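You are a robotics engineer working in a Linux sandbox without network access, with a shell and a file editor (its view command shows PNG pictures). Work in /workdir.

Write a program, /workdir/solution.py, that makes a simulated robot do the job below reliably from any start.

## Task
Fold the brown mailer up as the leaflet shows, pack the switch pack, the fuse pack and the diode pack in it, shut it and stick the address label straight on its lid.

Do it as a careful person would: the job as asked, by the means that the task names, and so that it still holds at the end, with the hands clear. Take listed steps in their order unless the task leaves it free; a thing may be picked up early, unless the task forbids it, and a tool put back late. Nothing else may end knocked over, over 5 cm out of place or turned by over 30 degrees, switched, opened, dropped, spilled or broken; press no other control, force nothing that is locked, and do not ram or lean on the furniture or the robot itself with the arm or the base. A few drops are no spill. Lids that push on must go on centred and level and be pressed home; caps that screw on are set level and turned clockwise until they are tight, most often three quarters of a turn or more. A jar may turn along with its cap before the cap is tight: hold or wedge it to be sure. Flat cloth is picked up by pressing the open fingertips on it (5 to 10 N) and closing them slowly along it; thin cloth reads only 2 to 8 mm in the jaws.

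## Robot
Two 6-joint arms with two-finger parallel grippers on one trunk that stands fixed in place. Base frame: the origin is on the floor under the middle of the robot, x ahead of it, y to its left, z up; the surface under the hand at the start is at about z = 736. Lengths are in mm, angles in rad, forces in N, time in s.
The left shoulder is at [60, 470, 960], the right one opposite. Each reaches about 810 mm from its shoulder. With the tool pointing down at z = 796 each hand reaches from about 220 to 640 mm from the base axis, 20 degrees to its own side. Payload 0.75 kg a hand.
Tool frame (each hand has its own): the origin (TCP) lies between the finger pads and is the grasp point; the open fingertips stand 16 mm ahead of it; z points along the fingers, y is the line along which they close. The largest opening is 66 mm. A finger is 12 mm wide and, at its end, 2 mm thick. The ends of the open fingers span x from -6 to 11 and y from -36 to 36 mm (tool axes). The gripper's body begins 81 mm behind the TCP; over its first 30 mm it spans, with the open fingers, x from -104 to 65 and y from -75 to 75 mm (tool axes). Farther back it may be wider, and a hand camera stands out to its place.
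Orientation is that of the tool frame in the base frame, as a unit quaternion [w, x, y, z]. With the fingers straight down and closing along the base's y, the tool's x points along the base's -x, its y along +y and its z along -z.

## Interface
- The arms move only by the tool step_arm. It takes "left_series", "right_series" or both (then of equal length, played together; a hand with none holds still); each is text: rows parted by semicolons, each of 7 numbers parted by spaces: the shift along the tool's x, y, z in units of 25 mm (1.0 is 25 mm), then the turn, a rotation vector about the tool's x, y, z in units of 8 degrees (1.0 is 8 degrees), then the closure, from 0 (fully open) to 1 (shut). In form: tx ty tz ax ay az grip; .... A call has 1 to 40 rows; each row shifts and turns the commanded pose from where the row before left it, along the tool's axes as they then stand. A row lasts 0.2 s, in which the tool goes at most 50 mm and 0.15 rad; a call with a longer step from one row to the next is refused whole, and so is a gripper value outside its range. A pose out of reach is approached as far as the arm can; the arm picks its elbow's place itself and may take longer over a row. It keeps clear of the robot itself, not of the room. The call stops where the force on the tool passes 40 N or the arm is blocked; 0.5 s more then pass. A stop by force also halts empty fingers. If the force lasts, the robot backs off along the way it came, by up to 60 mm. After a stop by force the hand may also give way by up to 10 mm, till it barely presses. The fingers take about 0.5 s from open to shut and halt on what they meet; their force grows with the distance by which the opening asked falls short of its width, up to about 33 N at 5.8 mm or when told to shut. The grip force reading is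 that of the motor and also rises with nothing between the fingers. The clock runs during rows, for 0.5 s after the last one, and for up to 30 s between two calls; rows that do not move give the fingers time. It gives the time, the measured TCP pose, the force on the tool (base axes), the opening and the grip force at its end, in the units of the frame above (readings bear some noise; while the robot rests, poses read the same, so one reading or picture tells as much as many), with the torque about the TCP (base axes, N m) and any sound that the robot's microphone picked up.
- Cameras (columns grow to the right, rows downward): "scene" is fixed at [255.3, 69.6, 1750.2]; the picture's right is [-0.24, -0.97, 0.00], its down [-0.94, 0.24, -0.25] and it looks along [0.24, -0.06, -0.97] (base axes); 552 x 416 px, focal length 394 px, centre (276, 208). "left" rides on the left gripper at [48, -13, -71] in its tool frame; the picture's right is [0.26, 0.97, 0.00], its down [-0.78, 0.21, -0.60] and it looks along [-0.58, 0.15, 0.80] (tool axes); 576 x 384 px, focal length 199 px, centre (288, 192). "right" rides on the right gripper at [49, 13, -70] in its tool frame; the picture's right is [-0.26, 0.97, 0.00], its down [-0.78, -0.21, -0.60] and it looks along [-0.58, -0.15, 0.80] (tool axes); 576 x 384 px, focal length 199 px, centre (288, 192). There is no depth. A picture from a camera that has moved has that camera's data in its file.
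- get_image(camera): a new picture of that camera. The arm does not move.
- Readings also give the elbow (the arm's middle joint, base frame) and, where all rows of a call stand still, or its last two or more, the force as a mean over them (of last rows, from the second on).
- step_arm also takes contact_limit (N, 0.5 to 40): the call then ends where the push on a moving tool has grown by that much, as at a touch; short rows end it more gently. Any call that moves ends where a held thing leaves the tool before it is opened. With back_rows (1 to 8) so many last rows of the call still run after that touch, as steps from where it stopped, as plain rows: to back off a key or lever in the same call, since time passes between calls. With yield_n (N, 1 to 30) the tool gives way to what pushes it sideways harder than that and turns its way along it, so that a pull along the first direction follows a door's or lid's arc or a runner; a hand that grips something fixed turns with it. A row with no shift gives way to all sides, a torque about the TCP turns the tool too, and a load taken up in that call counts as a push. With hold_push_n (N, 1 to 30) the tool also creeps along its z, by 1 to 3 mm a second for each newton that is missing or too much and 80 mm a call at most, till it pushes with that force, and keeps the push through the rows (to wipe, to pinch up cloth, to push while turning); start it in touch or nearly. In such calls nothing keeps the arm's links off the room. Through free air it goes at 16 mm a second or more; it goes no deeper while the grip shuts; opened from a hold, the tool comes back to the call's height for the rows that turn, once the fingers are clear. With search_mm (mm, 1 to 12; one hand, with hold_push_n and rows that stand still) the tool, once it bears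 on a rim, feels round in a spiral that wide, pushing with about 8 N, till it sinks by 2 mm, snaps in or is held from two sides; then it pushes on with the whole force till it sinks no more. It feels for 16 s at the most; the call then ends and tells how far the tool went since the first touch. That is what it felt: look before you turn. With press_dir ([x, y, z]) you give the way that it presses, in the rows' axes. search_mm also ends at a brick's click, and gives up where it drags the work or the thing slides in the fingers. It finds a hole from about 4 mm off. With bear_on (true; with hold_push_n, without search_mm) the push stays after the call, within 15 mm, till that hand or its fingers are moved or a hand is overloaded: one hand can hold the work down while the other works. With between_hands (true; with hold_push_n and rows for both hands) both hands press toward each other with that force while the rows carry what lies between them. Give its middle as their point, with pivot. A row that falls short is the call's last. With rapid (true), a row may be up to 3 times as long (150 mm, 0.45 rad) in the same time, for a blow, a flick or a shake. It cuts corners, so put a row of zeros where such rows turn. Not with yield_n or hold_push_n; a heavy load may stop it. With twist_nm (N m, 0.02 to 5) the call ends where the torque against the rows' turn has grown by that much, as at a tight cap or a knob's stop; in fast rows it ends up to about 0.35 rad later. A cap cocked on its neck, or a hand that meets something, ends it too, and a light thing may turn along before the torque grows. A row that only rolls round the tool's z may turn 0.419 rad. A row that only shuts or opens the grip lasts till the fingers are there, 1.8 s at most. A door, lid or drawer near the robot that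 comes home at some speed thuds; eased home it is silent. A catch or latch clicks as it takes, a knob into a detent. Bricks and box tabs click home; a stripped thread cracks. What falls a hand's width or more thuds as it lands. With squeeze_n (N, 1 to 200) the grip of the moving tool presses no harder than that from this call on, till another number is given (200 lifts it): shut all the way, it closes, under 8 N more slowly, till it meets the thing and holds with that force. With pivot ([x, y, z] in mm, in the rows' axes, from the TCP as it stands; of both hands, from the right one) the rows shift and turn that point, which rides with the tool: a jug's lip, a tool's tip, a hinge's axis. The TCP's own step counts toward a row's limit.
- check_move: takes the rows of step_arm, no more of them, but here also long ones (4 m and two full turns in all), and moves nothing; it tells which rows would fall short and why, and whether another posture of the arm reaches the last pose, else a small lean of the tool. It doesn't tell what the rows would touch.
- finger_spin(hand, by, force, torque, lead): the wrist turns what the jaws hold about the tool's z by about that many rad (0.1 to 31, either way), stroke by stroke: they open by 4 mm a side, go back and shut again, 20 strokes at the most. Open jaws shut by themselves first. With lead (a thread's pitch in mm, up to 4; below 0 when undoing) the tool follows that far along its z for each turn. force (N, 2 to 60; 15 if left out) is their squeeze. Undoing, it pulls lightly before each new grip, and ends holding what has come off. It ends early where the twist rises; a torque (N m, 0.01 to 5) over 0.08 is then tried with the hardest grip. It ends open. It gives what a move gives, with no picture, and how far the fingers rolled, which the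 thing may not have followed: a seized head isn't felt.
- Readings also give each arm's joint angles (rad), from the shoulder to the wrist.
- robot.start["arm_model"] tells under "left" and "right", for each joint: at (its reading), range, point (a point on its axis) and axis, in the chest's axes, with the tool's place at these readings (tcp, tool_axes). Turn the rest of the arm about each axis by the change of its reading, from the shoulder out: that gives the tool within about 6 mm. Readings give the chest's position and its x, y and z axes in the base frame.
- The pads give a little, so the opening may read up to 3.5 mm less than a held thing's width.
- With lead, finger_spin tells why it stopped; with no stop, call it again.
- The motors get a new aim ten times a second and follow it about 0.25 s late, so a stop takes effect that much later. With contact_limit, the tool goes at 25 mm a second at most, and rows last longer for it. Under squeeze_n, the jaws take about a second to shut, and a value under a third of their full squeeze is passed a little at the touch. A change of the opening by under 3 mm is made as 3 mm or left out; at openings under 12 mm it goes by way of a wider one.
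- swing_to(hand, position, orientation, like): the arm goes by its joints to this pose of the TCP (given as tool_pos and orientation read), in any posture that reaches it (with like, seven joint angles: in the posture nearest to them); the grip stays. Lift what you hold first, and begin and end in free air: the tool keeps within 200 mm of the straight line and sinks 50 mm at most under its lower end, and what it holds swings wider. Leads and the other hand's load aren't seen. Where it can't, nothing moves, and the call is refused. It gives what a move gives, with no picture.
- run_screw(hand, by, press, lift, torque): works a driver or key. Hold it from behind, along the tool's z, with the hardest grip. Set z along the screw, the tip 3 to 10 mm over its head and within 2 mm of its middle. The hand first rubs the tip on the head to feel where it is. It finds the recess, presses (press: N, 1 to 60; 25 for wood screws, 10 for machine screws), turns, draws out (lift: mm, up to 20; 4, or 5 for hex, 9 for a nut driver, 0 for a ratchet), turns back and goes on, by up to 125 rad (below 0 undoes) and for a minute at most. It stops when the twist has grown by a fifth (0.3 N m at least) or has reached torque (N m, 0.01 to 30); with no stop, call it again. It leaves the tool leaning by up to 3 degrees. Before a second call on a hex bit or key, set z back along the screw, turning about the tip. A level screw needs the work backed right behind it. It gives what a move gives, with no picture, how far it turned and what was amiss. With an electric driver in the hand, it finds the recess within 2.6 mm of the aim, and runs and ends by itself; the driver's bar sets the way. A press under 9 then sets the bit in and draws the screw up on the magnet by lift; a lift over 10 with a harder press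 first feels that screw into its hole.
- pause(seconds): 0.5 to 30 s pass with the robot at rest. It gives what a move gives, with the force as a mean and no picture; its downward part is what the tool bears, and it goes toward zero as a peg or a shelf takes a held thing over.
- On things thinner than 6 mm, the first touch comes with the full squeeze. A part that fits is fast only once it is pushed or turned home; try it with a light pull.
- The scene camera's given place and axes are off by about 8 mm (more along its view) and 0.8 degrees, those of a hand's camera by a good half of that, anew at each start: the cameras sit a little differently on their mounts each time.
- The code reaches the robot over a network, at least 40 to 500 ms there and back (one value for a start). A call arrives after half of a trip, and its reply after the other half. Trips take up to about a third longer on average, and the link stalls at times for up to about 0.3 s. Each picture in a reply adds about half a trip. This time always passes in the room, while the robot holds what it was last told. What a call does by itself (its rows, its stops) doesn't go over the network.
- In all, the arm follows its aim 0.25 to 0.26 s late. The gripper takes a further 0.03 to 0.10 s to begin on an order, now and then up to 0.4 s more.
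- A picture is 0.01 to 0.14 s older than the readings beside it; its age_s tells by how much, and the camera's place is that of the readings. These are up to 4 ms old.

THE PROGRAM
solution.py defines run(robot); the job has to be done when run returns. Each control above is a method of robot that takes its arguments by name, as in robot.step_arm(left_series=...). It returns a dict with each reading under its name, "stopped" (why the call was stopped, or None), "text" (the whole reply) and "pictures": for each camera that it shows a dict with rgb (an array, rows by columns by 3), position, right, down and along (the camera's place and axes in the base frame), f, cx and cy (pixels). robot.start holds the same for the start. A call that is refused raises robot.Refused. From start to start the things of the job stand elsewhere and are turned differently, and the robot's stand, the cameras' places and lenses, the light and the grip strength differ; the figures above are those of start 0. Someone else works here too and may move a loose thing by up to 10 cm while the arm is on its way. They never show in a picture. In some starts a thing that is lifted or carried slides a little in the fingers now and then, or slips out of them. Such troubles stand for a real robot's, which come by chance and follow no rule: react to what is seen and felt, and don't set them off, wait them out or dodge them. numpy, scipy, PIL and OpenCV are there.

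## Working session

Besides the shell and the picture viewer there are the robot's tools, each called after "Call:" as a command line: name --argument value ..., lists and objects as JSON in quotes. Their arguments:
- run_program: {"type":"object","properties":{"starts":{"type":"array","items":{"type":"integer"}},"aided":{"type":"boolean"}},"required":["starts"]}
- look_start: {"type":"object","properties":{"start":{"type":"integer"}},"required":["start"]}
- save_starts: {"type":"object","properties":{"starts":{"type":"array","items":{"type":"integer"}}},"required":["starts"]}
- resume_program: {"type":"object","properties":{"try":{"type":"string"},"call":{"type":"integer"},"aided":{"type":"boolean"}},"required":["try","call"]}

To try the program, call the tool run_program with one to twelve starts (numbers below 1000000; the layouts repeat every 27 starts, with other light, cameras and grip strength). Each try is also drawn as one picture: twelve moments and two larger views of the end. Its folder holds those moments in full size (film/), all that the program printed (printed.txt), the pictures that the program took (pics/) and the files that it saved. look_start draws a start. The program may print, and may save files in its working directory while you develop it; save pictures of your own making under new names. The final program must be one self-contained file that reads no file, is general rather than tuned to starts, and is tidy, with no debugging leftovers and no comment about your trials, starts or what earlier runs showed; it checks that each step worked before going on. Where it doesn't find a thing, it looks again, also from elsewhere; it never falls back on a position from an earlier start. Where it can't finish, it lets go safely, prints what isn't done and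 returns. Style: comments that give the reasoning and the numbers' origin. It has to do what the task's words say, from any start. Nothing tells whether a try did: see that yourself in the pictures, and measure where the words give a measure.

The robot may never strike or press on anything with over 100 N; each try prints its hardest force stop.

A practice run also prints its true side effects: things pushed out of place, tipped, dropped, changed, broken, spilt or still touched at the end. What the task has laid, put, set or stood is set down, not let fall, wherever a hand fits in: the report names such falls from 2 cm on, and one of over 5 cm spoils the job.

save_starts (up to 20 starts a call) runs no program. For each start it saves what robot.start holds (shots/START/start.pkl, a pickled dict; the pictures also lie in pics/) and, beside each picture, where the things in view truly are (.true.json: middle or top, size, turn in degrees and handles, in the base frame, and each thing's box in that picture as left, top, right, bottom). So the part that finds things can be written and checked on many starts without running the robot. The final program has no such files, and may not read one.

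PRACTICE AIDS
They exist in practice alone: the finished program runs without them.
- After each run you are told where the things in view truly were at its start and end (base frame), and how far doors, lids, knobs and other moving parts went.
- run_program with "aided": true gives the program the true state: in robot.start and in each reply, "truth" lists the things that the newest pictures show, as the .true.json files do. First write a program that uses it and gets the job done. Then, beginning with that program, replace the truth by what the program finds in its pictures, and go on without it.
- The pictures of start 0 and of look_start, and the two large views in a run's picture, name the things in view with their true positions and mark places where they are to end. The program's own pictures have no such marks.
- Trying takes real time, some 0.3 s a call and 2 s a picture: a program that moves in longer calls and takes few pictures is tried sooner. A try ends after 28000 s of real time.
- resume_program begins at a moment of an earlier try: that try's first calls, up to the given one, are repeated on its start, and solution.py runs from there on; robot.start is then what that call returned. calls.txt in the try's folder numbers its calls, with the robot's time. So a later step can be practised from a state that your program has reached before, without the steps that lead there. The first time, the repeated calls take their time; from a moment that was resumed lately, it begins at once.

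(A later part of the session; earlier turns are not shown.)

```bash
cd /workdir && cat src/80_fetching.py src/90_job.py
```

```text
# ---------------------------------------------------------------------------
# Fetching and packing
# ---------------------------------------------------------------------------

PACK_SQUEEZE = 12  # the packs are light cartons
# The arms can work together only with the mailer near this point; the flat blank reaches 270 mm from its bottom's middle.
WORK_CENTRE, WORK_RADIUS = (380, -130), 320


class Packer(Handler):
    def anchor(self, name):
        return self.things[name] @ shift(-height_of(name) * Z)

    def errand(self, shape, name):
        """The delivery of a thing that has yet to be picked up.  That has its own cost, and needs room."""
        def toll(arm, ways, stations):
            stroke = taking(name, ways)
            return (way_costs(self.room, arm, stroke, anchor[None]) / 2
                    + blocking(shape, stations, swept_balls(arm, stroke, slice(None), anchor)))

        anchor = self.anchor(name)
        return delivery(shape, name, taking(name, pack_grips() if name in PACKS else label_grips()).ways, toll)

    def want(self, name):
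        self.wanted = name
        self.room.put_packs(self.things, name)

    def fetch(self, name):
        """Slide the mailer to where it can take the thing, then pick that up with the grip that suits."""
        self.want(name)
        task = self.errand(self.shape, name)
        suitable, anyhow = taking(name, task.strokes[0].ways), taking(name, any_grips())
        if self.within_reach(name, suitable):
            arm, stroke, way, _ = self.arrange(task)[0]
            self.pick_up(name, Part(arm, taking(name, some(stroke.ways, [way])), 0, self.anchor(name)))
            return
        for move, *how in ((self.carry_over, anyhow, suitable, 60, 360),
                           (self.draw_out, pressing(NOWHERE, [PACK_HEIGHT * Z], push=-9 * Z), anyhow, 50, 0)):
            if name in PACKS and (parts := self.new_place(name, *how)):
                needed = np.vstack([swept_balls(*part) for part in parts])[None]
                self.arrange(stow_pack(name, pack_grips(), lambda arm, ways, stations: blocking(self.shape, stations, needed)))
                return move(name, *parts)
        raise Setback(f'the {name} is out of reach')

    def within_reach(self, name, stroke):
        return any(np.isfinite(way_costs(self.room, arm, stroke, self.anchor(name)[None])).any() for arm in self.rig.arms)

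    def pick_up(self, name, part):
        """The thing is looked at again from close by."""
        arm, rig, first = part.arm, self.rig, self.keys(part)[0]
        self.deploy({arm: (arm.solve(first.tool), first.gap)})
        if name in PACKS:
            score, pose = spot_closely(rig.view(arm), name, ON_TABLE, part.anchor @ shift(PACK_HEIGHT * Z))
            if score < SURE:
                del self.things[name]
                raise Setback(f'the {name} is not where it was')
            part, rig.squeeze = part._replace(anchor=pose @ shift(-PACK_HEIGHT * Z)), PACK_SQUEEZE
        keys = self.keys(part)
        self.reach_in(part)
        rig.move(self.path(part, keys[2:3]))
        rig.move(self.path(part, keys[3:4]))
        if not -5 < arm.reading('gripper_width') - width_of(name) < 4:
            self.let_go(arm)
            rig.move(Path(arm).wait(0.8, gap=keys[2].gap))
            raise Setback(f'the fingers have not closed squarely on the {name}')
        arm.load = Load(name, some(part.stroke.ways, [part.way]), width_of(name), part.anchor)
        del self.things[name]
        rig.move(self.path(part, keys[4:]))

    def new_place(self, name, stroke, then, spread, turning, nuisance=lambda spots: 0):
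        """Find a place to which the stroke can bring a pack, turning it by up to that much, and
        at which the next stroke can take it.  Gives the parts for both places, or nothing."""
        old, room = self.anchor(name), self.room
        spots = old @ lying(*self.random.normal(0, spread, (2, 3000)), 0, self.random.uniform(0, turning, 3000))
        balls = moved_balls(spots, np.array([[0, 0, 0, 50.0]]))
        if not turning:  # The pack is slid: nothing may lie between, and broadside on it would roll over.
            lengthwise = abs(unit(spots[:, :3, 3] - old[:3, 3]) @ old[:3, 0]) > cosd(38)
            spots, balls = spots[lengthwise], np.hstack([balls, (balls + np.r_[old[:3, 3], 10]) / 2])[lengthwise]
        spots = spots[(room.clearance(balls) > 0) & (room.from_edge[room.cells(balls[:, 0])] > 45)]
        costs = np.array([way_costs(room, arm, stroke, old[None]) + way_costs(room, arm, stroke, spots)
                          + (least_costs(room, arm, then, spots) + Stations.apart(spots, old) / 100 + nuisance(spots))[:, None]
                          for arm in self.rig.arms])
        if costs.min(initial=np.inf) == np.inf:
            return []
        arm, chosen, way = np.unravel_index(costs.argmin(), costs.shape)
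        return [Part(self.rig.arms[arm], stroke, way, anchor) for anchor in (old, spots[chosen])]

    def make_room(self):
        """Move the packs out of the space in which the blank is turned and folded, where that gains much."""
        def remoteness(poses):
            return norm(poses[..., :2, 3] - WORK_CENTRE)

        def nuisance(spots, least):
            worth = (remoteness(spots) > least) & (spots[:, 1, 3] > WORK_CENTRE[1]) & (self.mailer.distance(spots[:, :3, 3]) > 60)
            return np.where(worth, np.maximum(WORK_RADIUS + 60 - remoteness(spots), 0) / 12, np.inf)

        self.put_back()
        for name in PACKS.keys() - self.things.keys():
            self.find(name)
        for distance, name in sorted((remoteness(self.things[name]), name) for name in PACKS.keys() & self.things.keys()):
            self.want(name)
            if distance < WORK_RADIUS and (parts := self.new_place(name, taking(name, any_grips()), taking(name, pack_grips()),
                                                                   130, 360, partial(nuisance, least=distance + 55))):
                self.carry_over(name, *parts)
        self.want(None)
        self.park()
        self.look()
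        self.cleared = True

    def put_back(self):
        """Return what a hand holds to where it came from."""
        for arm in self.rig.arms:
            if arm.load:
                self.set_down(Part(arm, taking(arm.load.name, arm.load.grip), 0, arm.load.origin))

    def carry_over(self, name, start, end):
        self.pick_up(name, start)
        self.set_down(end)

    def draw_out(self, name, start, end):
        """Slide a pack that no grip reaches by a fingertip on its top."""
        arm = start.arm
        self.deploy({arm: (arm.solve(self.keys(start)[0].tool), 0)})
        self.take_hold(start)
        self.rig.move(self.path(end, [self.keys(end)[2]._replace(speed=30)]))
        self.things[name] = end.anchor @ shift(PACK_HEIGHT * Z)
        self.lift_off(arm)
        self.park()
        self.look()

    def set_down(self, part):
        """The reverse of picking up."""
        arm, keys = part.arm, self.keys(part)[::-1]
        self.travel({arm: (arm.solve(keys[0].tool), arm.gap)})
        self.rig.move(self.path(part, keys[:4]).wait(0.6))
        self.things[arm.load.name] = part.anchor @ shift(height_of(arm.load.name) * Z)
        self.let_go(arm)
        self.rig.move(self.path(part, keys[4:]))

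    def deliver(self, name):
        """Bring a pack into the box, from wherever it has got to."""
        for _ in range(3):  # it may first have to be drawn out and turned
            if name in self.things:
                self.fetch(name)
        for arm in self.rig.arms:
            if arm.load:
                self.perform(self.engage(stow_pack(name, arm.load.grip, only(arm))))
                self.let_go(arm)
        self.find(name)
        if name not in self.things:
            self.delivered.add(name)

    def views_of(self, targets):
        """Ever more pictures: from where the cameras are, then from above each target."""
        yield from map(self.rig.view, self.rig.arms)
        self.park()
        yield self.rig.view()
        for target, arm in itertools.product(targets, self.rig.arms):
            for posture in self.viewpoints(arm, target, (200, 320), 60, (60, 88))[:1]:
                self.deploy({arm: (posture, OPEN)})
                yield self.rig.view(arm)

    def find(self, name):
        """Look for a pack at its place in the box, and else wherever it may lie about."""
        place = self.mailer.pose @ pack_place(name)
        around = [place[:3, 3] + offset for offset in (0, 160 * Y, 160 * X, -160 * Y, -160 * X)]
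        for view in self.views_of(around):
            score, pose = spot_closely(view, name, ON_CARD, place)
            if score > SURE_IN_BOX:
                return pose
            score, pose = spot_loose(view, name, self.rig.table_z)
            if score > SURE:
                self.things[name] = pose
                return pose
        raise Setback(f'the {name} is not in sight')

    def lay_label(self):
        """The label may cling to a finger, so it counts as held until it is seen on the lid or on its feeder."""
        fetched = 'label' in self.things
        if fetched:
            self.fetch('label')
        (arm,) = (arm for arm in self.rig.arms if arm.load)
        worker, presser = self.arrange(stick_label(self.shape, arm.load.grip, only(arm)))
        # Hand and label hide much of the box, so this look only tells whether it was moved during the errand.
        known = self.mailer
        if not self.approach([worker]) and fetched:
            raise Setback('the mailer has moved')
        self.mailer, arm.foot = known, arm.usual_foot
        if self.gauge_label(worker):
            self.apply_label(worker, presser)
        self.park()
        self.look()
        view = self.rig.view()
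        on_lid, pose = spot_closely(view, 'label', ON_CARD, self.mailer.frame['lid'] @ LABEL_PLACE)
        on_feeder, origin = spot_closely(view, 'label', ON_FEEDER, arm.load.origin @ shift(LABEL_HEIGHT * Z))
        if on_lid > SURE:
            self.label = inverse(self.mailer.pose) @ pose
        elif on_feeder > SURE:
            self.things['label'] = origin
        else:
            raise Setback('the label is not on the lid')
        self.let_go(arm)

    def gauge_label(self, worker):
        """The label may have shifted in the fingers, so the grip is measured anew while it hovers over the lid.
        Tells whether it is there at all."""
        grip, view = worker.arm.load.grip, self.rig.view()
        meant = worker.arm.tool() @ turn(X, -LABEL_SLOPE * grip.finger[0], TIP) @ inverse(grip.axes[0])
        score, found = spot_closely(view, 'label', ON_CARD, meant, turns=40)
        if score > SURE:
            slip = inverse(fit_label(view, found)) @ meant
            worker.stroke.ways.axes[worker.way] = slip @ grip.axes[0]
            grip.axes[0] = lying(*slip[:2, 3], 0, yaw_of(slip)) @ grip.axes[0]  # for planning another try
        return score > SURE

    def apply_label(self, worker, presser):
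        """In the end the fingers shut again, which takes hold of a label that has come along."""
        self.take_hold(worker)
        keys = self.keys(worker)
        self.rig.move(self.path(worker, keys[3:-3]))
        self.travel({presser.arm: (presser.arm.solve(self.keys(presser)[0].tool), 0)})
        self.take_hold(presser)
        self.rig.move(self.path(worker, keys[-3:]).wait(0.6, gap=0))
        self.lift_off(presser.arm)

    def dab_label(self):
        self.perform(self.engage(press_label(self.shape, self.label)))
        self.delivered.add('label')
# ---------------------------------------------------------------------------
# The job
# ---------------------------------------------------------------------------

# task(shape) is what the hands do, outcome the angles at which the hinges usually come to rest after it,
# done(shape) the test of success, and action how the step is carried out, unless it is a plain stroke.
Step = namedtuple('Step', 'name task outcome done action', defaults=[None])
TRIES = 6


def past(limits):
    """The test whether any of these hinges is bent by more than its limit."""
    return lambda shape: any(shape.angles[name] > limit for name, limit in limits.items())


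def tray_steps(latched):
    ears = {name: 30 for name in NAMES if name.endswith('ear')}
    yield Step('tip the blank up', tip_up, {'bottom': 38, 'back wall': 38, 'front wall': 8}, lambda shape: shape.slope('front wall') > 22)
    yield Step('fold the front wall', fold_front_wall, {'bottom': 0, 'front wall': 80}, past({'front wall': 65, **ears}))
    yield Step('lay the blank down', lay_down, {'bottom': 0}, lambda shape: shape.angles['bottom'] < 10)
    yield Step('fold the back wall', fold_back_wall, {'back wall': 80, 'lid': 0}, past({'back wall': 68, **ears}))
    for side in SIDES:
        outer, top, inner = side_panels(side)
        back, front = (f'{side} {end} ear' for end in ENDS)
        yield Step(f'fold the {back}', partial(fold_back_ear, side=side), {back: 85}, past({back: 68, outer: 22}))
        yield Step(f'crease the {top}', partial(crease_top, side=side), {outer: 0, top: 80}, lambda shape, name=inner: shape.slope(name) > 62)
        yield Step(f'fold the {front}', partial(fold_front_ear, side=side), {front: 88}, past({front: 68, outer: 22}))
        if side == 'right':
            yield Step(f'set the {side} side up', partial(roll_side, side=side), side_angles(side, 38, 84, 0), past({outer: 22}))
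        rolled = dict.fromkeys(held_by(side), 90)
        yield Step(f'roll the {side} side in', partial(roll_side, side=side), rolled, partial(Mailer.locked, side=side))
        yield Step(f'press the {side} side home', partial(press_side, side=side), rolled, lambda shape, side=side: side in latched)


def lid_steps():
    for side in SIDES:
        wing = f'{side} wing'
        yield Step(f'fold the {wing}', partial(fold_wing, side=side), {wing: 93}, past({wing: 85, 'lid': 60}))
    yield Step('open the lid again', reopen_lid, {'lid': 10}, lambda shape: not 38 < shape.angles['lid'] <= 68)
    yield Step('crease the tuck flap', crease_tuck, {'tuck': 45}, past({'tuck': 38, 'lid': 68}))
    yield Step('shut the lid', shut_lid, {'lid': 90, 'tuck': 90}, past({'lid': 68}))
    yield Step('press the lid home', press_lid, {'lid': 90, 'tuck': 90}, lambda shape: shape.shut)


class Job(Packer):
    def __init__(self, robot):
        super().__init__(robot)
        self.tries = Counter()
        self.attempted = {}  # the outcome of a stroke that was begun and has not been seen to work

    def steps_left(self):
        steps = [Step('make room', None, {}, lambda shape: self.cleared, self.make_room),
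                 *tray_steps(self.latched), *map(self.packing, PACK_PLACES), *lid_steps(),
                 Step('lay the label on', partial(self.errand, name='label'), {}, lambda shape: self.label is not None,
                      self.lay_label),
                 Step('press the label down', None, {}, lambda shape: 'label' in self.delivered, self.dab_label)]
        laden = any(arm.load for arm in self.rig.arms)
        return [step for step in steps if not step.done(self.mailer or Mailer()) and (step.action or not laden)]

    def packing(self, name):
        return Step(f'pack the {name}', partial(self.errand, name=name), {}, lambda shape: name in self.delivered,
                    partial(self.deliver, name))

    def fold(self, step, following):
        def later(shape):
            for other in following:
                yield other.task(shape)
                shape = shape.bent(other.outcome)

        task = step.task(self.shape)
        for stroke in task.strokes:  # what has failed twice is tried in other ways
            stroke.ways.cost[:] += max(self.tries[step.name] - 2, 0) * self.random.uniform(-1, 1, len(stroke.ways.cost))
        # Neither the tipped blank nor the shut box is easy to move, so the step after these is provided for at once.
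        parts = self.engage(task, later(self.shape.bent(step.outcome)), together=step.task in (tip_up, shut_lid))
        clicks, angles, self.attempted = self.rig.clicks, self.mailer.angles, step.outcome
        self.perform(parts, task.lift)
        self.mailer = self.mailer.bent(angles)  # a wall that was held upright sinks back
        if self.inspect(step.outcome) < 0:
            raise Setback('the mailer does not look as expected')
        for side in SIDES:
            # A tab that is home already makes no click, however often it is pressed.
            home = self.rig.clicks > clicks or self.tries[f'press the {side} side home'] > 1
            if home and f'{side} inner wall' in step.outcome and self.mailer.slope(f'{side} inner wall') > 235:
                self.latched.add(side)
                self.mailer = self.mailer.bent(step.outcome)
        if not step.done(self.mailer):
            raise Setback('it has not worked')
        self.attempted = {}

    def work(self):
        upset = False
        while steps := self.steps_left():
            step = steps[0]
            try:
                if upset:
                    self.recover(self.attempted)
                    self.attempted, upset = {}, False
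                    continue
                self.count(step.name)
                if step.action:
                    step.action()
                else:
                    self.fold(step, [other for other in steps[1:] if other.task])
            except Setback as trouble:
                print(f'While trying to {step.name}: {trouble}.')
                if upset:
                    self.count('recover')
                upset = True

    def count(self, name):
        self.tries[name] += 1
        if self.tries[name] > TRIES:
            raise GiveUp(f'{TRIES} tries to {name} have failed')

    def set_up(self):
        """At the start the hands hang high above the table, so they can go straight to their parking places."""
        self.rig.move(*[Path(arm).through(joint_line(arm.q, PARKED[arm.name])) for arm in self.rig.arms])
        while True:
            self.count('calibrate')
            try:
                return self.calibrate()
            except Setback as trouble:
                print(f'While calibrating: {trouble}.')
                if self.room:
                    self.get_clear()

    def finish(self):
        """Put back what is still in a hand, get clear and tell what is left undone."""
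        try:
            self.put_back()
            if self.room:
                self.get_clear()
        except (Setback, GiveUp) as trouble:
            print(f'While finishing: {trouble}.')
        left = [step.name for step in self.steps_left()]
        print('Not done: ' + ', '.join(left) + '.' if left else 'The mailer is packed, shut and labelled.')


def run(robot):
    job = Job(robot)
    try:
        job.set_up()
        job.work()
    except (Setback, GiveUp, robot.Refused) as trouble:
        print(f'Giving up: {trouble}.')
    finally:
        job.finish()
```

```bash
cd /workdir && cat src/55_strokes.py
```

```text
# ---------------------------------------------------------------------------
# Strokes: what a hand does, told in the mailer's frame
# ---------------------------------------------------------------------------
# A stroke can be made in many ways, with the hand leaning this way or that.
# All of them are worked out together, so that the arms can take their pick.

DOWN = turn(Y, 180)
BOTH = (1, -1)
ALL_ROUND = np.arange(0, 360, 15)
UPPER_ROLLS = (90, 135, 180, 225, 270)
TIPPING = 28.0  # lifting the front wall by that much leaves room for a fingertip under the sides

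# axes: the tool's orientation.  spot: where it touches, on the flat blank.  finger: the
# one that touches (+-1, along the tool's y).  follow: the share of a panel's turn that the tool makes too.
Ways = namedtuple('Ways', 'axes spot finger follow cost')
# A pose on a stroke, for each way.  shape is how the mailer is bent by then;
# the hand has to be clear of all its panels but those named in touching.
Key = namedtuple('Key', 'tool gap shape touching speed push wait', defaults=((), 60.0, NO_PUSH, 0.0))


def leaning(azimuth, elevation, roll):
    """The orientation that has the wrist in this direction from the tip.  At roll 180
    the big camera is uppermost; at 90 the finger +1 is, at 270 the finger -1."""
    return turn(Z, azimuth) @ turn(Y, 90 - np.asarray(elevation)) @ DOWN @ turn(Z, -np.asarray(roll))


def all_ways(spots, azimuths, elevations, rolls, fingers=(1,), follows=(0,)):
    spot, azimuth, elevation, roll, finger, follow = map(np.array, zip(*itertools.product(
        spots, azimuths, elevations, rolls, fingers, follows)))
    return Ways(leaning(azimuth, elevation, roll), spot.astype(float), finger, follow, np.zeros(len(spot)))


def some(ways, index):
    return Ways(*(values[index] for values in ways))


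def fingertip(finger, gap):
    return TIP + np.multiply.outer(finger, Y) * gap / 2


def touching(axes, finger, gap, point, toward):
    """The tool pose in which the fingertip's corner that leads in this direction is at the point."""
    lead = np.clip(8 * rotate(inverse(axes), toward), -1, 1)
    return placed(axes, fingertip(finger, gap) + lead * (np.ptp(TIP_X) / 2, 0 if gap else 1.5, 0), point)


def backed_off(key, back=30.0, up=12.0):
    return key._replace(tool=shift(up * Z) @ key.tool @ shift(-back * Z), speed=100.0, push=NO_PUSH, wait=0.0)


class Stroke:
    """The ways in which keys_for(shape, ways) leaves the hand clear of table and mailer.
    The first two keys are free of the card; the third touches it or takes hold.
    Each of the variants gives other angles that some hinges may take meanwhile.
    toll(arm, ways, stations) gives further costs, by station and way."""

    def __init__(self, shape, ways, keys_for, variants=(), picking=False, toll=None):
        self.keys_for, self.picking, self.toll = keys_for, picking, toll
        keys = keys_for(shape, ways)
        room, alive = np.full((2, len(ways.cost)), np.inf), np.arange(len(ways.cost))
        varied = [key._replace(shape=key.shape.bent(angles)) for key in keys[2:] for angles in variants]
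        for key in keys[len(keys) // 2:] + keys[:len(keys) // 2] + varied:
            hand = hand_balls(key.gap)
            balls = moved_balls(key.tool[alive], hand)
            gaps = np.minimum(key.shape.distance(balls[..., :3], [n for n in NAMES if n not in key.touching]) - hand[:, 3],
                              1.5 * (balls[..., 2] - hand[:, 3]))
            # The farther from the tips, the less sure is a ball's place relative to the card.
            # The first key is reached at speed and before a close look.
            shares = (gaps - 10) / 6 if key is keys[0] else (gaps + 1) / (np.minimum(0.17 * (TIP_Z - hand[:, 2]), 20) + 1)
            room[:, alive] = np.minimum(room[:, alive], [part.min(1) for part in np.split(shares, [20], 1)])
            alive = alive[room[:, alive].min(0) > 0.3]
        # A finger that brushes the card does less harm than the hand's body.
        self.ways = some(ways._replace(cost=ways.cost + [2, 5] @ np.maximum([[1.0], [1.25]] - room, 0) ** 2), alive)
        self.keys = [key._replace(tool=key.tool[alive]) for key in keys]

    def keeping(self, index):
        """A copy with only these ways."""
        kept = copy.copy(self)
        kept.ways, kept.keys = some(self.ways, index), [key._replace(tool=key.tool[index]) for key in self.keys]
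        return kept

    def thinned(self, count):
        """A copy with no more than that many ways, cheap ones by preference."""
        return self.keeping(np.argsort(self.ways.cost + np.random.default_rng(0).uniform(0, 3, len(self.ways.cost)))[:count])

    def single(self, index, shape):
        """The keys of one way, for the mailer's shape as it is known now."""
        return [key._replace(tool=key.tool[0]) for key in self.keys_for(shape, some(self.ways, [index]))]


def pressing(shape, spots, variants=(), push=-18 * Z, elevations=(43, 54, 68)):
    """The shut fingertips come down on one of these spots (in the mailer's frame)."""
    def keys_for(shape, ways):
        on = Key(touching(ways.axes, 1, 0, ways.spot, -Z), 0, shape, speed=12, push=push, wait=0.2)
        return [backed_off(on, 20, 25), backed_off(on, 0, 6), on]

    return Stroke(shape, all_ways(spots, ALL_ROUND[::2], elevations, UPPER_ROLLS), keys_for, variants)


def bearing_down(shape, name, force):
    """The shut fingers lie across the hinge at the top of this panel and press it down."""
    def keys_for(shape, ways):
        tool = touching(ways.axes, 1, 0, apply(shape.frame[name], ways.spot) + (MID + 10 * FINGER_TAPER) * Z, -Z) @ shift(10 * Z)
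        on = Key(tool, 0, shape, speed=12, push=-force * Z, wait=1.0)
        return [backed_off(on, 20, 25), backed_off(on, 0, 7), on._replace(push=on.push / 2), on, backed_off(on, 0, 7), backed_off(on, 20, 25)]

    azimuths = heading(PANELS[name].outward) + np.arange(-45, 46, 15)
    return Stroke(shape, all_ways(spots_on(name, 0, (-15, 0, 15), MID), azimuths, (14, 22, 30), UPPER_ROLLS), keys_for)


def rocking(shape, name, spots, goal, force):
    """The shut fingertips press a panel down, at one of these spots of the blank, until the goal is reached."""
    def keys_for(shape, ways):
        arc = [Key(touching(ways.axes, 1, 0, apply(bent.frame[name], ways.spot), -Z), 0, bent, speed=40)
               for bent in on_the_way(shape, [goal])]
        home = arc[-1]._replace(push=-force * Z, wait=1.5)
        return [backed_off(arc[0], 30, 25), backed_off(arc[0], 0, 10), *arc, home, backed_off(home, 0, 8), backed_off(home, 30, 25)]

    return Stroke(shape, all_ways(spots, ALL_ROUND[::2], (43, 54, 68, 80), UPPER_ROLLS), keys_for)


def flap_length(name):
    panel = PANELS[name]
    return ((panel.outline - panel.hinge[:2]) @ panel.outward[:2]).max()


def spots_on(name, out, along, z=0.0):
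    """Points of the blank that far out from a panel's hinge and along it; z = 0 is the underside."""
    panel = PANELS[name]
    return [panel.hinge * LEVEL + o * panel.outward + a * hinge_axis(name) + z * Z
            for o in np.atleast_1d(out) for a in along]


def astride(name, spots, skews, pitches=(0,), finger=-1):
    """Ways in which the hand points at a flat panel's hinge from outside, with a finger toward each face.
    The upper (1) or the lower (-1) finger does the work.  follow is how far the hand is pitched up about the hinge."""
    outward = PANELS[name].outward
    ways = all_ways(spots, heading(outward) + np.array(skews), [0], (90, 270), follows=pitches)
    return ways._replace(finger=finger * np.sign(ways.axes[:, 2, 1]), cost=3 + 3 * ways.axes[:, :3, 2] @ outward)


def on_the_way(shape, goals, step=18.0):
    """The shapes from this one through each of the goals, no more than a step apart in the sum of their angles."""
    shapes = [shape]
    for goal in goals:
        start = shapes[-1]
        count = int(sum(abs(angle - start.angles[n]) for n, angle in goal.items()) / step) + 1
        shapes += [start.bent({n: start.angles[n] + (angle - start.angles[n]) * k / count for n, angle in goal.items()})
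                   for k in range(1, count + 1)]
    return shapes


def raising(shape, name, along, goal, lift, shove, then=()):
    """Raise a flap that lies flat to the goal, at one of these places along its cut edge, which takes the force lift.
    If further goals are given, the finger lets go, slips under the flap and carries it on to them.

    No finger gets under card on a table.  But a steep finger that stands on the table and presses its pad
    against the cut edge carries it up by friction.  The blank yields to that push, and the arm falls back
    by some mm now and then; so the finger goes on shoving the blank toward the other hand while it rises."""
    outward, axis = PANELS[name].outward, hinge_axis(name)

    def keys_for(shape, ways):
        def key(bent, out, up=0.0, pitch=ways.follow, overlap=0.0, push=NO_PUSH, **more):
            frame = np.eye(4) if bent is shape else bent.frame[name]
            point = apply(frame, ways.spot - overlap * outward) + out * outward + up * Z
            return Key(touching(turn(axis, pitch) @ ways.axes, ways.finger, OPEN, point, -Z), OPEN, bent, (name,),
                       push=rotate(frame, push), **more)

        press, shapes = -shove * outward, on_the_way(shape, [goal], 13)[1:]
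        near = key(shape, 5, 6)
        keys = [backed_off(near, 20, 15), near, key(shape, 3.5, push=-4 * Z, speed=12, wait=0.2),
                key(shape, 0, push=press / 4 - 3 * Z, speed=8), key(shape, -2, push=press - 2 * Z, speed=4, wait=0.4)]
        keys += [key(bent, -2 - 8 * k / len(shapes), push=press + lift * Z, speed=25) for k, bent in enumerate(shapes, 1)]
        keys.append(key(shapes[-1], 10, 5))
        if then:
            keys += [key(shape, 12, 8, 48), *(key(shape, out, 2, 48, speed=25) for out in (12, -20))]
            keys += [key(bent, -6, 0, 48, 16, speed=100) for bent in on_the_way(shape, then, 36)[1:]]
            keys += [keys[-3], keys[-5]]
        return keys + [backed_off(keys[-1], 25, 10)]

    ways = astride(name, spots_on(name, flap_length(name), along, 0.6), (-24, -12, 0, 12, 24), (66, 74, 82))
    return Stroke(shape, ways._replace(cost=6 * ways.cost + (ways.follow < 70)), keys_for)


def under_edge(shape, name, ways, axes, face, gap=OPEN):
    """The tool pose in which a finger bears on a flap's underside with its tip at the way's spot; or, while
    the finger's face (given as a direction toward the tip) leans over the flap, with that face on the flap's edge."""
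    panel, frame = PANELS[name], shape.frame[name]
    overlap = flap_length(name) - (ways.spot - panel.hinge) @ panel.outward
    face = rotate(inverse(frame), face)
    lean = np.maximum(np.arctan2(-face[:, 2], -face @ panel.outward), 0)[:, None]
    point = ways.spot + overlap[:, None] * ((1 - np.cos(lean)) * panel.outward - np.sin(lean) * Z)
    return touching(axes, ways.finger, gap, apply(frame, point), frame[:3, 2])


def tipped(shape):
    """How the mailer hangs when its front wall is lifted by TIPPING."""
    angle = np.degrees(np.arcsin(TIPPING / flap_length('bottom')))
    return shape.bent({'bottom': angle, 'front wall': 90 - angle})


def scooping(shape, name, along, hinge, goal, rest):
    """A finger slips under a flap while the mailer is tipped, and bends the hinge to the goal and back to rest."""
    outward, axis = PANELS[name].outward, hinge_axis(name)

    def keys_for(shape, ways):
        def key(angle, **more):
            bent, pitch = shape.bent({hinge: angle}), turn(axis, 36 + ways.follow * angle)
            return Key(under_edge(bent, name, ways, pitch @ ways.axes, rotate(pitch, -outward)), OPEN, bent, (name, hinge), **more)

        under = Key(touching(key(0).tool, ways.finger, OPEN, ways.spot + 10 * outward + 6 * Z, -Z), OPEN, tipped(shape), (name,), 40)
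        near = under._replace(tool=shift(20 * outward) @ under.tool)
        arc = [key(angle) for angle in (*np.linspace(20, goal, 7), (goal + rest) / 2, rest)]
        arc[-3] = arc[-3]._replace(wait=2.0)
        return [backed_off(near, 20, 15), near, under, *arc, backed_off(arc[-1])]

    spots = spots_on(name, flap_length(name) - 20, along)
    return Stroke(shape, astride(name, spots, range(-36, 37, 12), (0, 0.12, 0.25)), keys_for)


def rolling(shape, names, along, stages):
    """Take the corner of a flap that is bent to an L between the fingers.  The lower finger slips under its
    foot while the mailer is tipped and sets that upright; then the hand swings over the top and shuts.
    Last it tilts inward, which shears the inner wall down and its tab into the slot.
    A stage gives the hinges' angles, the hand's pitch, how far the finger reaches past the corner, and the opening."""
    foot = names[0]
    outward, axis = PANELS[foot].outward, hinge_axis(foot)
    sandwich = [*names, *(n for n in NAMES if n.endswith('ear'))]

    def keys_for(shape, ways):
        def key(angles, pitch, depth, gap, **more):
            bent = shape.bent(dict(zip(names, angles)))
            point = apply(bent.frame[foot], ways.spot - depth * (outward + max(-cosd(pitch), 0) * Z))
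            return Key(placed(turn(axis, pitch) @ ways.axes, fingertip(ways.finger, gap), point), gap, bent, sandwich, **more)

        arc = [key(*stage, speed=60 if stage[1] < 90 else 14) for stage in stages]
        # The hand comes in level and wide open, so that the upper finger meets the flap from outside and far from the corner.
        near = arc[0]._replace(tool=shift(72 * outward) @ arc[0].tool, shape=shape)
        if arc[0].shape.angles[foot] == 0:
            # Tipping lifts a flat side most near the front.
            near, arc[0] = (k._replace(tool=shift(9 * Z - (ways.spot + 22) * Y) @ k.tool, shape=tipped(k.shape)) for k in (near, arc[0]))
        angles, _, depth, gap = stages[-1]
        if sum(angles) < 270:
            return [backed_off(near, 15, 10), near, *arc, backed_off(arc[-1], 45, 0)]
        shut, tilted = (key(angles, pitch, depth, gap, speed=14, wait=1.0)._replace(gap=0.0) for pitch in (87, 100))
        off = arc[-1]._replace(gap=30.0, speed=60)
        return [backed_off(near, 15, 10), near, *arc, shut, *2 * [tilted, tilted._replace(gap=30.0, wait=0.6)], off, backed_off(off, 85, 0)]

    return Stroke(shape, astride(foot, spots_on(foot, flap_length(foot), along), range(-36, 37, 4)), keys_for)


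def doubling(shape, name, ways, goals, dwell):
    """Fold a flap over toward its parent, from the side of the fold: one finger pushes it round through these goals,
    the other stays just behind the parent.  follow is how far the hand turns."""
    base = PANELS[name].parent

    def keys_for(shape, ways):
        def key(bent):
            left = goals[-1][name] - bent.angles[name]
            frame = bent.frame[base] @ turn(hinge_axis(name), -np.clip(0.6 * left - 6, 0, ways.follow))
            axes, across = frame @ ways.axes, frame[:, :3, 2]
            height = apply(inverse(bent.frame[base]) @ bent.frame[name], ways.spot[0])[2]
            gap = np.clip(height / (across[0] @ bent.frame[base][:3, 2]), 0, OPEN)
            return Key(under_edge(bent, name, ways, axes, axes[:, :3, 2] - FINGER_TAPER * across, gap), gap, bent, (name, base), 30)

        arc = [key(bent) for bent in on_the_way(shape, goals, 24)]
        near = backed_off(arc[0], 8, 0)
        # The finger that pushed has to clear the flap's edge, or it drags the flap open again; so the other stays.
        off = arc[-1]._replace(tool=arc[-1].tool @ shift(np.outer(ways.finger, Y) * (OPEN - arc[-1].gap) / 2 - 8 * Z), gap=OPEN)
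        return [backed_off(near), near, *arc[:-1], arc[-1]._replace(wait=dwell), off, backed_off(off, 65, 0)._replace(speed=50)]

    return Stroke(shape, ways, keys_for)


def shutting(shape, stages):
    """Take the corner of lid and tuck flap between the fingertips and lead both through these pairs of angles.
    Then the flap slides down past the front finger, which opens only when the flap is well behind
    the front wall, and the other finger presses the lid home."""
    def keys_for(shape, ways):
        def key(lid, tuck, pitch, gap, inset, **more):
            bent = shape.bent({'lid': lid, 'tuck': tuck})
            tool = placed(turn(X, -pitch) @ ways.axes, fingertip(ways.finger, gap), ways.spot - inset * Y)
            return Key(bent.frame['lid'] @ tool, gap, bent, ('lid', 'tuck'), **{'speed': 35, **more})

        # Either tip bears this far from the corner, as long as the hand opens wide enough.
        insets = [min(40, 29 / cosd(tuck / 2)) for _, tuck in stages]
        arc = [key(lid, tuck, 90 - tuck / 2, 2 * inset * cosd(tuck / 2) + CARD * sind(tuck / 2), inset)
               for (lid, tuck), inset in zip(stages, insets)]
        home = [key(71, 112, 48, 42, 40), key(77, 104, 66, 44, 38), key(83, 96, 75, OPEN, 30), key(90, 90, 80, OPEN, 26)]
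        near = backed_off(arc[0], 8, 0)
        return [backed_off(near), near, *arc, *home, home[-1]._replace(push=-14 * Z, wait=2.0), backed_off(home[-1], 60)]

    return Stroke(shape, astride('tuck', spots_on('tuck', 0, (-30, 0, 30)), range(-40, 41, 10)), keys_for)


def sweeping(shape, name, ways, hinge, goal, dwell, rest, rubbing, haste=1.0, slide_to=np.inf, force=0.0, heel=0.0, variants=()):
    """The shut fingers push a panel until the hinge is bent to the goal, dwell, and ease off to rest.
    Meanwhile the hand tips about the mailer's x, haste times faster than the panel, and its tips slide on the panel
    until they are slide_to from its hinge.  They bear with their very end, or with their flank as far back as heel."""
    def keys_for(shape, ways):
        now, panel = shape.angles[hinge], PANELS[name]
        ahead = np.sign(goal - now) * Z
        slide = np.outer(np.minimum(slide_to - (ways.spot - panel.hinge) @ panel.outward, 0), panel.outward)

        def key(angle, off=0.0, out=True):
            bent, share = shape.bent({hinge: angle}), (angle - now) / (goal - now)
            frame = bent.frame[name]
            axes = turn(X, ways.follow * min(haste * share, 1)) @ ways.axes
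            point = apply(frame, ways.spot + (min(1.5 * share, 1) if out else 1) * slide - (off + FINGER_TAPER * heel) * ahead)
            return Key(touching(axes, 1, 0, point, rotate(frame, ahead)) @ shift(heel * Z), 0, bent, rubbing,
                       push=force * share * (not off) * rotate(frame, ahead))

        arc = [key(angle) for angle in np.linspace(now, goal, 9)[1:]]
        home = [key(angle, out=False) for angle in np.linspace(goal, rest, 4)[1:-1]] + [key(rest, 6, False)]
        return [backed_off(key(now, 20), 40), key(now, 6), *arc[:-1], arc[-1]._replace(wait=dwell), *home, backed_off(home[-1])]

    return Stroke(shape, ways, keys_for, variants)


def pinching(shape, name, spots, goals=(), dwell=0.0, rubbing=(), push=NO_PUSH, upright=()):
    """Take a flap by its faces, lead it through these goals, dwelling at the last but one, and let go.
    No second hand is needed: the table takes the hinge's moment under the rest of the blank."""
    def keys_for(shape, ways):
        def key(bent, gap=0.0, **more):
            return Key(bent.frame[name] @ placed(ways.axes, TIP, ways.spot), gap, bent, (name, *rubbing), **more)

        # The hand cannot lie flatter than 38 degrees; a lower flap is scooped up by the closing fingers.
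        lack = max(38 - shape.slope(name), 0)
        held = shape.bent({name: shape.angles[name] + lack})
        keys = [key(held, min(32 + 1.6 * lack, OPEN))._replace(shape=shape, touching=()),
                key(held.bent(upright), speed=30, wait=1.0, push=push)]
        for goal in goals:
            if goal is goals[-1]:
                keys[-1] = keys[-1]._replace(wait=keys[-1].wait + dwell)
            keys += map(key, on_the_way(keys[-1].shape, [goal])[1:])
        keys.append(key(keys[-1].shape, 36 if goals else keys[0].gap, wait=0.6))
        return [backed_off(keys[0], 40, 5), *keys, backed_off(keys[-1], 40, 5)]

    return Stroke(shape, astride(name, spots, np.arange(-50, 51, 12.5)), keys_for)


def handles(shape):
    """The pinches by which the mailer can be towed."""
    grips = [(['front wall'], 42, (-55, -28, 28, 55), MID)]
    for side in SIDES:
        if shape.locked(side):
            grips.append((side_panels(side) + ears_of(side), 49, (-25, -12, 12, 25), 4.8))
        elif shape.slope(f'{side} outer wall') < 10:
            grips.append(([f'{side} inner wall'], 42, (-28, 0, 28), MID))
    # Friction in its hinge leaves the front wall the more upright, the more it was held so.
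    upright = {'front wall': 88} if shape.angles['front wall'] > 60 else {}
    return [pinching(shape, name, spots_on(name, *place), rubbing=layers, upright=upright)
            for (name, *layers), *place in grips if shape.slope(name) > 16]
```

```bash
cd /workdir && cat src/70_folding.py src/65_handling.py
```

```text
# ---------------------------------------------------------------------------
# The folds
# ---------------------------------------------------------------------------

def on_card(xs, ys):
    return [(sign * x, y, CARD) for sign in BOTH for x in xs for y in ys]


def out_of_line(across, limit):
    """A push that is far to one side of the hold spins the blank or twists it up."""
    return lambda a, b: np.where(abs((a - b) @ across) < 1.4 * limit, ((a - b) @ across / limit) ** 4, np.inf)


def tip_up(shape):
    """With the back wall held down, all that lies before it is one long lever.
    Once that crease is broken, the blank is a seesaw."""
    if shape.angles['back wall'] > shape.angles['bottom'] + 15:
        return Task([rocking(shape, 'lid', spots_on('lid', (40, 80), (-30, 0, 30), CARD), {'bottom': shape.angles['back wall']}, 0)])
    first, last = ({'bottom': angle, 'back wall': angle, 'front wall': 8} for angle in (32, 92))
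    return Task([raising(shape, 'front wall', (-68, -48, -25, 25, 48, 68), first, 1.8, 9, [last]),
                 pressing(shape, on_card((15, 45, 70), (74, 90)) + on_card((95, 112), [74]), [last], -23 * Z - 4 * Y, (22, 32, 43, 56))], out_of_line(X, 45))


# A crease springs back by nearly half, so a wall is folded until its ears meet the sides, and held there.
WALL_CREASE = 138


def fold_front_wall(shape):
    """Take the front wall while the blank is tipped up, set the bottom down and bend the wall against the table."""
    goals = {'bottom': 0, 'front wall': max(shape.slope('front wall'), 55)}, {'front wall': WALL_CREASE}, {'front wall': 88}
    return Task([pinching(shape, 'front wall', spots_on('front wall', 42, (-55, -28, 28, 55), MID), goals, 12, carried_by('back wall'))])


def lay_down(shape):
    return Task([rocking(shape, 'bottom', on_card((60, 110, 140), (0, -30)), {'bottom': 0}, 0)])


def fold_back_wall(shape):
    """The finger starts high on the lid and slides toward its hinge, so as not to break that one.
    It keeps 25 mm from the tuck flap's sides, as the blank turns a little about the other hand."""
    ways = all_ways(spots_on('lid', (85, 110, 135), (-42, -25, 25, 42)), np.arange(30, 151, 15), (15, 22, 30, 42),
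                    UPPER_ROLLS, follows=(20, 36, 52, 68))
    ways = ways._replace(cost=(ways.spot[:, 1] - ways.spot[:, 1].min()) / 25)
    stroke = sweeping(shape, 'lid', ways, 'back wall', WALL_CREASE + 5, 20, 85, ['front wall'], slide_to=35, force=3)
    holder = pressing(shape, on_card([140], (-25, 0, 25)), [{'back wall': a} for a in (120, 145)], 3 * Y - 20 * Z, (32, 43, 54))
    return Task([stroke, holder], out_of_line(X, 90))


def holding_front(shape, side, places=(-28, -45, -62), slope=91, toward=0.0):
    """A pinch on the front wall, at one of these distances from its middle toward the side that is worked on."""
    spots = [(SIDES[side] * x, -94, MID) for x in places]
    return pinching(shape, 'front wall', spots, push=toward * SIDES[side] * X - 12 * Z, upright={'front wall': slope})


EAR_CREASE = 146


def fold_back_ear(shape, side):
    """The wing stands over this ear, so the hand comes from the side and soon ducks in front of the wing.
    It pushes low down, where it hardly bends the wall."""
    name, sx = f'{side} back ear', SIDES[side]
    ways = all_ways([(118 * sx, 69, 0)], 90 - sx * np.array([60, 70, 80, 90]), (35, 40, 45, 50, 56), ALL_ROUND, follows=(15, 25, 35, 45))
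    return Task([sweeping(shape, name, ways, name, EAR_CREASE, 10, 82, [name], haste=2.7, variants=[{'back wall': 92}]),
                 holding_front(shape, side)])


def fold_front_ear(shape, side):
    """This ear is open from above, so the flank of the fingers can push its top edge round."""
    name = f'{side} front ear'
    ways = all_ways([(114 * SIDES[side], -104.5, 0)], ALL_ROUND[::2], (66, 78), ALL_ROUND[::2])
    return Task([sweeping(shape.bent({'front wall': 91}), name, ways, name, EAR_CREASE, 6, 84, [name, f'{side} back ear'], heel=16),
                 holding_front(shape, side)])


def side_angles(side, *angles):
    return dict(zip(side_panels(side), angles))


def crease_top(shape, side):
    """Of the two creases at a side's top, the outer one has to be the softer, or the tab stays above its slot.
    It is broken while the front ear still sticks out and keeps the outer wall flat."""
    _, top, inner = side_panels(side)
    return Task([scooping(shape, inner, SIDES[side] * np.array([20, 30]), top, 152, 75),
                 holding_front(shape, side, (20, 35, -20), 85, 2)], lift=TIPPING)


def holding_back(shape, side):
    """A pinch on the far wing, which keeps the back wall upright."""
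    wing = f'{opposite(side)} wing'
    return pinching(shape, wing, spots_on(wing, 30, SIDES[side] * np.array([4, 14]), MID), push=-5 * Z,
                    upright={'back wall': 87, 'lid': shape.angles['lid'] + 2})


ROLL = (((0, 133, 0), 37, 9, 60), ((22, 117, 0), 36, 13, 56), ((45, 96, 0), 35, 15, 50), ((70, 76, 0), 38, 15, 46),
        ((90, 74, 0), 44, 15, 50), ((90, 82, 0), 62, 17, 50), ((90, 92, 14), 78, 22, 50), ((90, 92, 38), 90, 31, 45),
        ((90, 92, 58), 90, 43, 34), ((90, 85, 80), 90, 48, 23), ((90, 90, 90), 88, 48, 10))


def roll_side(shape, side):
    """The ears fit under a side's top only while the walls are upright, and the back wall sinks under the lid's weight.
    So the first side is only set up at first, and rolled in when the other hand is free to hold that wall."""
    angle = shape.angles[f'{side} outer wall']
    flat, first = angle < 22, not shape.locked(opposite(side))
    if flat:
        stages = ROLL[:5] + ROLL[3:1:-1] if first else ROLL
    else:
        stages = ((np.clip(angle - 10, 18, 40), 110, 0), 36, 13, 60), *ROLL[2:]
    holder = holding_back(shape, side) if first and not flat else holding_front(shape, side, (-20, -35, -50), 86, 2)
    return Task([rolling(holder.keys[2].shape, side_panels(side), range(-28, 29, 4), stages), holder], lift=TIPPING * flat)


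def press_side(shape, side):
    """Ears on walls that lean outward prop a side's top up, so that its tabs stay short of home."""
    return Task([bearing_down(shape, f'{side} inner wall', 22)])


def fold_wing(shape, side):
    """A wing goes into the box only if it stands square, and for that it has to be doubled right over."""
    name = f'{side} wing'
    ways = astride(name, spots_on(name, 40, [SIDES[side] * -12]), SIDES[side] * np.arange(0, 51, 10), [40], finger=1)
    # Until the finger pushes along the lid, that gives way, and the box tips a little; 20 degrees stand for both.
    goals = {name: shape.angles[name] + 14, 'lid': 20}, {name: 100, 'lid': 14}, {name: 160, 'lid': shape.angles['lid']}
    return Task([doubling(shape, name, ways, goals, 3.0), holding_front(shape, side, (20, -28, -55), 89)])


def holding_top(shape):
    """Hold the box down by a side's top.  The hand comes from outside, and its tip must
    not overhang the inner wall, along which a wing comes down at 74 from the middle."""
    tops = [(sx * 81.5, y, 66.5) for sx in BOTH for y in (-36, -15, 10)]
    holder = pressing(shape, tops, [{'lid': a} for a in (30, 60, 80, 90)], -14 * Z, (32, 43, 54))
    spots, axes = holder.ways.spot, holder.ways.axes
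    overhang = 79 - abs(spots[:, 0]) + np.ptp(TIP_X) * abs(axes[:, 0, 0])
    holder.ways.cost[:] += 0.3 * np.maximum(overhang, 0) ** 2
    return holder.keeping((axes[:, 0, 2] * spots[:, 0] < -35) & (overhang < 3.5))


def crease_tuck(shape):
    """The tuck flap is only started, so that it keeps its spring and holds the lid shut.  The rest is done
    against the lid's unbroken hinge.  After a failed try that cannot be relied on, so the flap is then creased in full."""
    spots = spots_on('tuck', 36, (-30, 0, 30), MID)
    if shape.angles['tuck'] < 15:
        return Task([pinching(shape, 'tuck', spots, ({'tuck': 100}, {'tuck': 55}), 2)])
    goals = {'lid': -40, 'tuck': 110}, {'tuck': 136}, {'lid': -12, 'tuck': 80}
    return Task([pinching(shape, 'tuck', spots, goals, 8), holding_top(shape)])


def shut_lid(shape):
    """Bent square, the tuck flap would come down on the front wall; it clears that from 107 degrees on."""
    lid, tuck = shape.angles['lid'], shape.angles['tuck']
    stages = [*np.linspace((lid, tuck), (lid, 120), 5), *np.linspace((lid, 120), (64, 120), 6)[1:]]
    return Task([shutting(shape, stages), holding_top(shape)])


def reopen_lid(shape):
    """A tuck flap that has missed the box can be bent in again only with the lid upright."""
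    spots = spots_on('tuck', flap_length('tuck'), (-30, 0, 30), CARD)
    ways = all_ways(spots, np.arange(-150, -29, 15), (35, 45, 55), UPPER_ROLLS, follows=(0, -15))
    return Task([sweeping(shape, 'tuck', ways, 'lid', -30, 2, 20, ['tuck'], heel=24), holding_top(shape)])


def press_lid(shape):
    return Task([rocking(shape, 'lid', spots_on('lid', 85, (-30, 0, 30)), {'lid': 91, 'tuck': 89}, 20)])
# ---------------------------------------------------------------------------
# Handling the mailer
# ---------------------------------------------------------------------------

# Card grips the table about as hard as it is pressed on it, and a fingertip grips card a little better.
DRAGGING_FORCE = 13.0
NEAR = 14  # sliding is too rough to bring the mailer any nearer to a station


class Handler(Bench):
    def keys(self, part):
        """A part's keys in the room, for the mailer as it is known now."""
        pose = self.mailer.pose if part.anchor is None else part.anchor
        return [key._replace(tool=pose @ key.tool, push=rotate(pose, key.push))
                for key in part.stroke.single(part.way, self.shape)]

    def path(self, part, keys):
        path = Path(part.arm)
        for key in keys:
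            path.line(key.tool, key.speed, fingertip(part.stroke.ways.finger[part.way], key.gap), key.gap, key.push)
            path.wait(key.wait)
        return path

    def approach(self, parts):
        """Bring the hands to their first keys.  Tells whether the mailer is still where it was."""
        firsts = {part.arm: self.keys(part)[0] for part in parts}
        self.deploy({arm: (arm.solve(key.tool), key.gap) for arm, key in firsts.items()})
        before = self.mailer.pose
        self.look(*firsts)
        return Stations.apart(before, self.mailer.pose) < 12

    def engage(self, task, later=(), together=0):
        """Make ready for a task.  Gives the arms' parts."""
        for later in itertools.tee(later):
            parts = self.arrange(task, later, together)
            if self.approach(parts):
                return parts
        raise Setback('the mailer keeps moving')

    def arrange(self, task, later=(), together=0):
        """Slide the mailer, if need be, to where the task and later ones can be done."""
        room, arms = self.room, self.rig.arms
        goal, shunned, room.nudging = None, [], False
        for attempt in range(20):
            here = self.mailer.pose
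            cost, parts = cast_task(room, arms, task, here)
            later, soon, tasks = itertools.tee(later, 3)
            if goal is None and cost < 7 and all(cast_task(room, arms, other, here)[0] < 7
                                                 for other in itertools.islice(soon, together)):
                return parts
            stations = Stations(room, arms, self.mailer, shunned)
            arrived = goal is not None and Stations.apart(here, stations.poses[goal]) < NEAR
            if parts and (arrived or len(shunned) > 1 or attempt > 15):
                return parts
            if goal is None or arrived or stations.effort[goal] == np.inf:
                goal = stations.best_for(itertools.chain([task], tasks), self.random, 0 if parts else NEAR + 4)
            if parts and (goal is None or Stations.apart(here, stations.poses[goal]) < NEAR):
                return parts
            if goal is None and room.nudging:
                raise Setback('there is no place on the table where the arms can do this')
            if goal is None:
                room.nudging = True
            elif not self.slide(stations.track(goal)):
                goal, shunned = None, shunned + [stations.track(goal)[:3][-1]]
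        raise Setback('the mailer does not get to where it can be worked on')

    def reach_in(self, *parts):
        """The first two keys of a stroke are free of the card, so the aim can be corrected there."""
        for k, within in enumerate((4.0, 2.0)):
            self.rig.move(*[self.path(part, [self.keys(part)[k]]).wait() for part in parts])
            self.rig.settle(*[part.arm for part in parts], within=within)

    def take_hold(self, *parts):
        """Go as far as the third key.  The arms are stiff: if a push is to have the force meant,
        it has to be reckoned from the height at which the tip truly came to rest."""
        self.reach_in(*parts)
        self.rig.move(*[self.path(part, [self.keys(part)[2]]) for part in parts])
        pushing = [part.arm for part in parts if part.arm.push.any()]
        for arm in pushing:
            arm.trim[:3] = 0
        self.rig.move(*[Path(arm).by(Z * (apply(arm.tool(), TIP) - apply(arm.tool(arm.q), TIP))) for arm in pushing])

    def lift_off(self, *arms, gap=None):
        """Take the load off where the hands are, open them if a gap is given, and draw them back."""
        self.rig.move(*[Path(arm).through([arm.joints()], push=NO_PUSH).wait(gap=gap).wait(0.6 if gap else 0).by(8 * Z, 40)
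                        .line(shift(25 * Z) @ arm.tool() @ shift(-20 * Z)) for arm in arms])

    def let_go(self, arm):
        """Note that a hand has opened from its load."""
        arm.load, self.rig.squeeze = None, FULL_SQUEEZE

    def slide(self, track):
        """Slide the mailer along the track as far as one hold allows.  Tells whether there was a hold."""
        carry, parts, track = self.hold_for(track)
        if parts and self.approach(parts):
            carry(parts, np.concatenate([[self.mailer.pose], track[1:]]))
            self.look(*[part.arm for part in parts])
        return bool(parts)

    def hold_for(self, track):
        """The hold with which the mailer gets farthest: how it is used, its parts and its stretch of the track."""
        arms, shape = self.rig.arms, self.shape
        holds = [(self.tow, Task([stroke]), [arm], track) for stroke in handles(shape) for arm in arms[::-1]]
        spots, spread, middle = drag_spots(shape)
        if len(spots):
            both = Task([pressing(shape, spots, push=-DRAGGING_FORCE * Z)] * 2, no_nearer_than(spread))
            # One fingertip can shift the mailer but not turn it.
            one = Task([pressing(shape, [middle], push=-DRAGGING_FORCE * Z)])
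            straight = np.r_[True, np.cumprod(abs(wrap(yaw_of(track[1:]) - yaw_of(track[1]))) < 5) > 0]
            holds += [(self.drag, both, arms, track)]
            holds += [(self.drag, one, [arm], pose_of(track[0, :3, :3], track[straight, :3, 3])) for arm in arms]
        holds = [hold for hold in holds if not any(arm.load for arm in hold[2])]
        costs = [[holding_costs(self.room, *part, poses) for part in zip(users, task.strokes)] for _, task, users, poses in holds]
        for limit, least in ((5, min(len(track), 4)), (20, 2)):
            for count, ((carry, task, users, poses), cost) in itertools.product(range(len(track), least - 1, -1), zip(holds, costs)):
                if count <= len(poses) and Stations.apart(poses[0], poses[count - 1]) > 12:
                    cost, parts = pair_up(users, task, [c[count - 1] for c in cost], poses[:count][::-3])
                    if cost < limit:
                        return carry, parts, poses[:count]
        return None, None, track

    def drag(self, parts, track):
        """Drag the blank by the friction of fingertips, looking after every few steps whether it still follows."""
        self.take_hold(*parts)
        holds = {arm: inverse(track[0]) @ arm.tool(arm.q) for arm, *_ in parts}
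        poses = Stations.in_steps(track, 10)
        for first in range(0, len(poses) - 1, 6):
            leg, paths = poses[first:first + 7], [Path(arm) for arm in holds]
            for path, hold in zip(paths, holds.values()):
                for q, ahead in zip(path.arm.solve(leg[1:] @ hold), unit(np.diff(apply(leg @ hold, TIP), axis=0))):
                    path.through([q], push=DRAGGING_FORCE * (0.5 * ahead - Z))
            self.rig.move(*paths)
            self.mailer = self.mailer.at(leg[-1])
            self.look(*holds)
            if max(norm(apply(self.mailer.pose @ hold, TIP) - apply(arm.tool(), TIP)) for arm, hold in holds.items()) > 14:
                break
        self.lift_off(*holds)

    def tow(self, parts, track):
        """Take the mailer along by a flap.  That is lifted a little, so that the arm's sag does not press it on the table."""
        (part,), rig = parts, self.rig
        arm, keys = part.arm, self.keys(part)
        self.reach_in(part)
        tools = Stations.in_steps(track, 14) @ inverse(track[0]) @ keys[2].tool
        rig.move(self.path(part, keys[2:3]).by(4 * Z, 20).through(arm.solve(shift(4 * Z) @ tools)).by(-4 * Z, 20))
        self.mailer = self.mailer.at(track[-1])
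        rig.move(self.path(part, self.keys(part)[3:]))

    def get_clear(self):
        """From wherever a setback has left the hands: let go of the card and park."""
        for attempt in range(4):
            try:
                for arm in self.rig.arms:
                    tip = apply(arm.tool(), TIP)
                    if attempt or self.mailer.distance(tip) < arm.gap / 2 + 25 or tip[2] < self.rig.table_z + 40:
                        # Fingers that lie on the table have no room to open.
                        self.lift_off(arm, gap=None if arm.load or tip[2] < self.rig.table_z + 20 else max(arm.gap, 20))
                return self.park()
            except Setback as trouble:
                print(f'While getting clear: {trouble}.')
        raise GiveUp('the hands cannot get clear')

    def recover(self, outcome):
        """Get clear and look afresh, first from above and then from close by."""
        self.get_clear()
        if self.look() < 0:
            # The box looks much the same from behind, but no mishap turns it that far.
            _, found = search(self.rig.view(), self.mailer, 250, yaw_of(self.mailer.pose) + np.arange(-88, 89, 4))
            self.look(guesses=[self.mailer, found])
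        self.inspect(outcome, thorough=True)

    def perform(self, parts, lift=0):
        """Make the first part's stroke while the other hand, if it has a part, holds the mailer."""
        worker, *holders = parts
        self.take_hold(*holders)
        holds = [self.keys(holder)[2] for holder in holders]
        for hold in holds:
            self.mailer = self.mailer.bent(hold.shape.angles)
            self.look(worker.arm)
        if lift:
            self.rig.move(*[Path(holder.arm).wait(push=NO_PUSH).by(lift * Z, 40) for holder in holders])
        try:
            self.take_hold(worker)
        finally:
            if lift:  # let go while it is tipped, the mailer would fall on its back
                self.rig.move(*[Path(holder.arm).by(-lift * Z, 30).wait(0.4, push=hold.push) for holder, hold in zip(holders, holds)])
        keys = self.keys(worker)
        found = worker.arm.tool(worker.arm.q) @ inverse(keys[2].tool)
        self.rig.move(self.path(worker, [key._replace(tool=found @ key.tool) for key in keys[3:]]))
        for holder in holders:
            self.lift_off(holder.arm, gap=holder.stroke.keys[0].gap)
```

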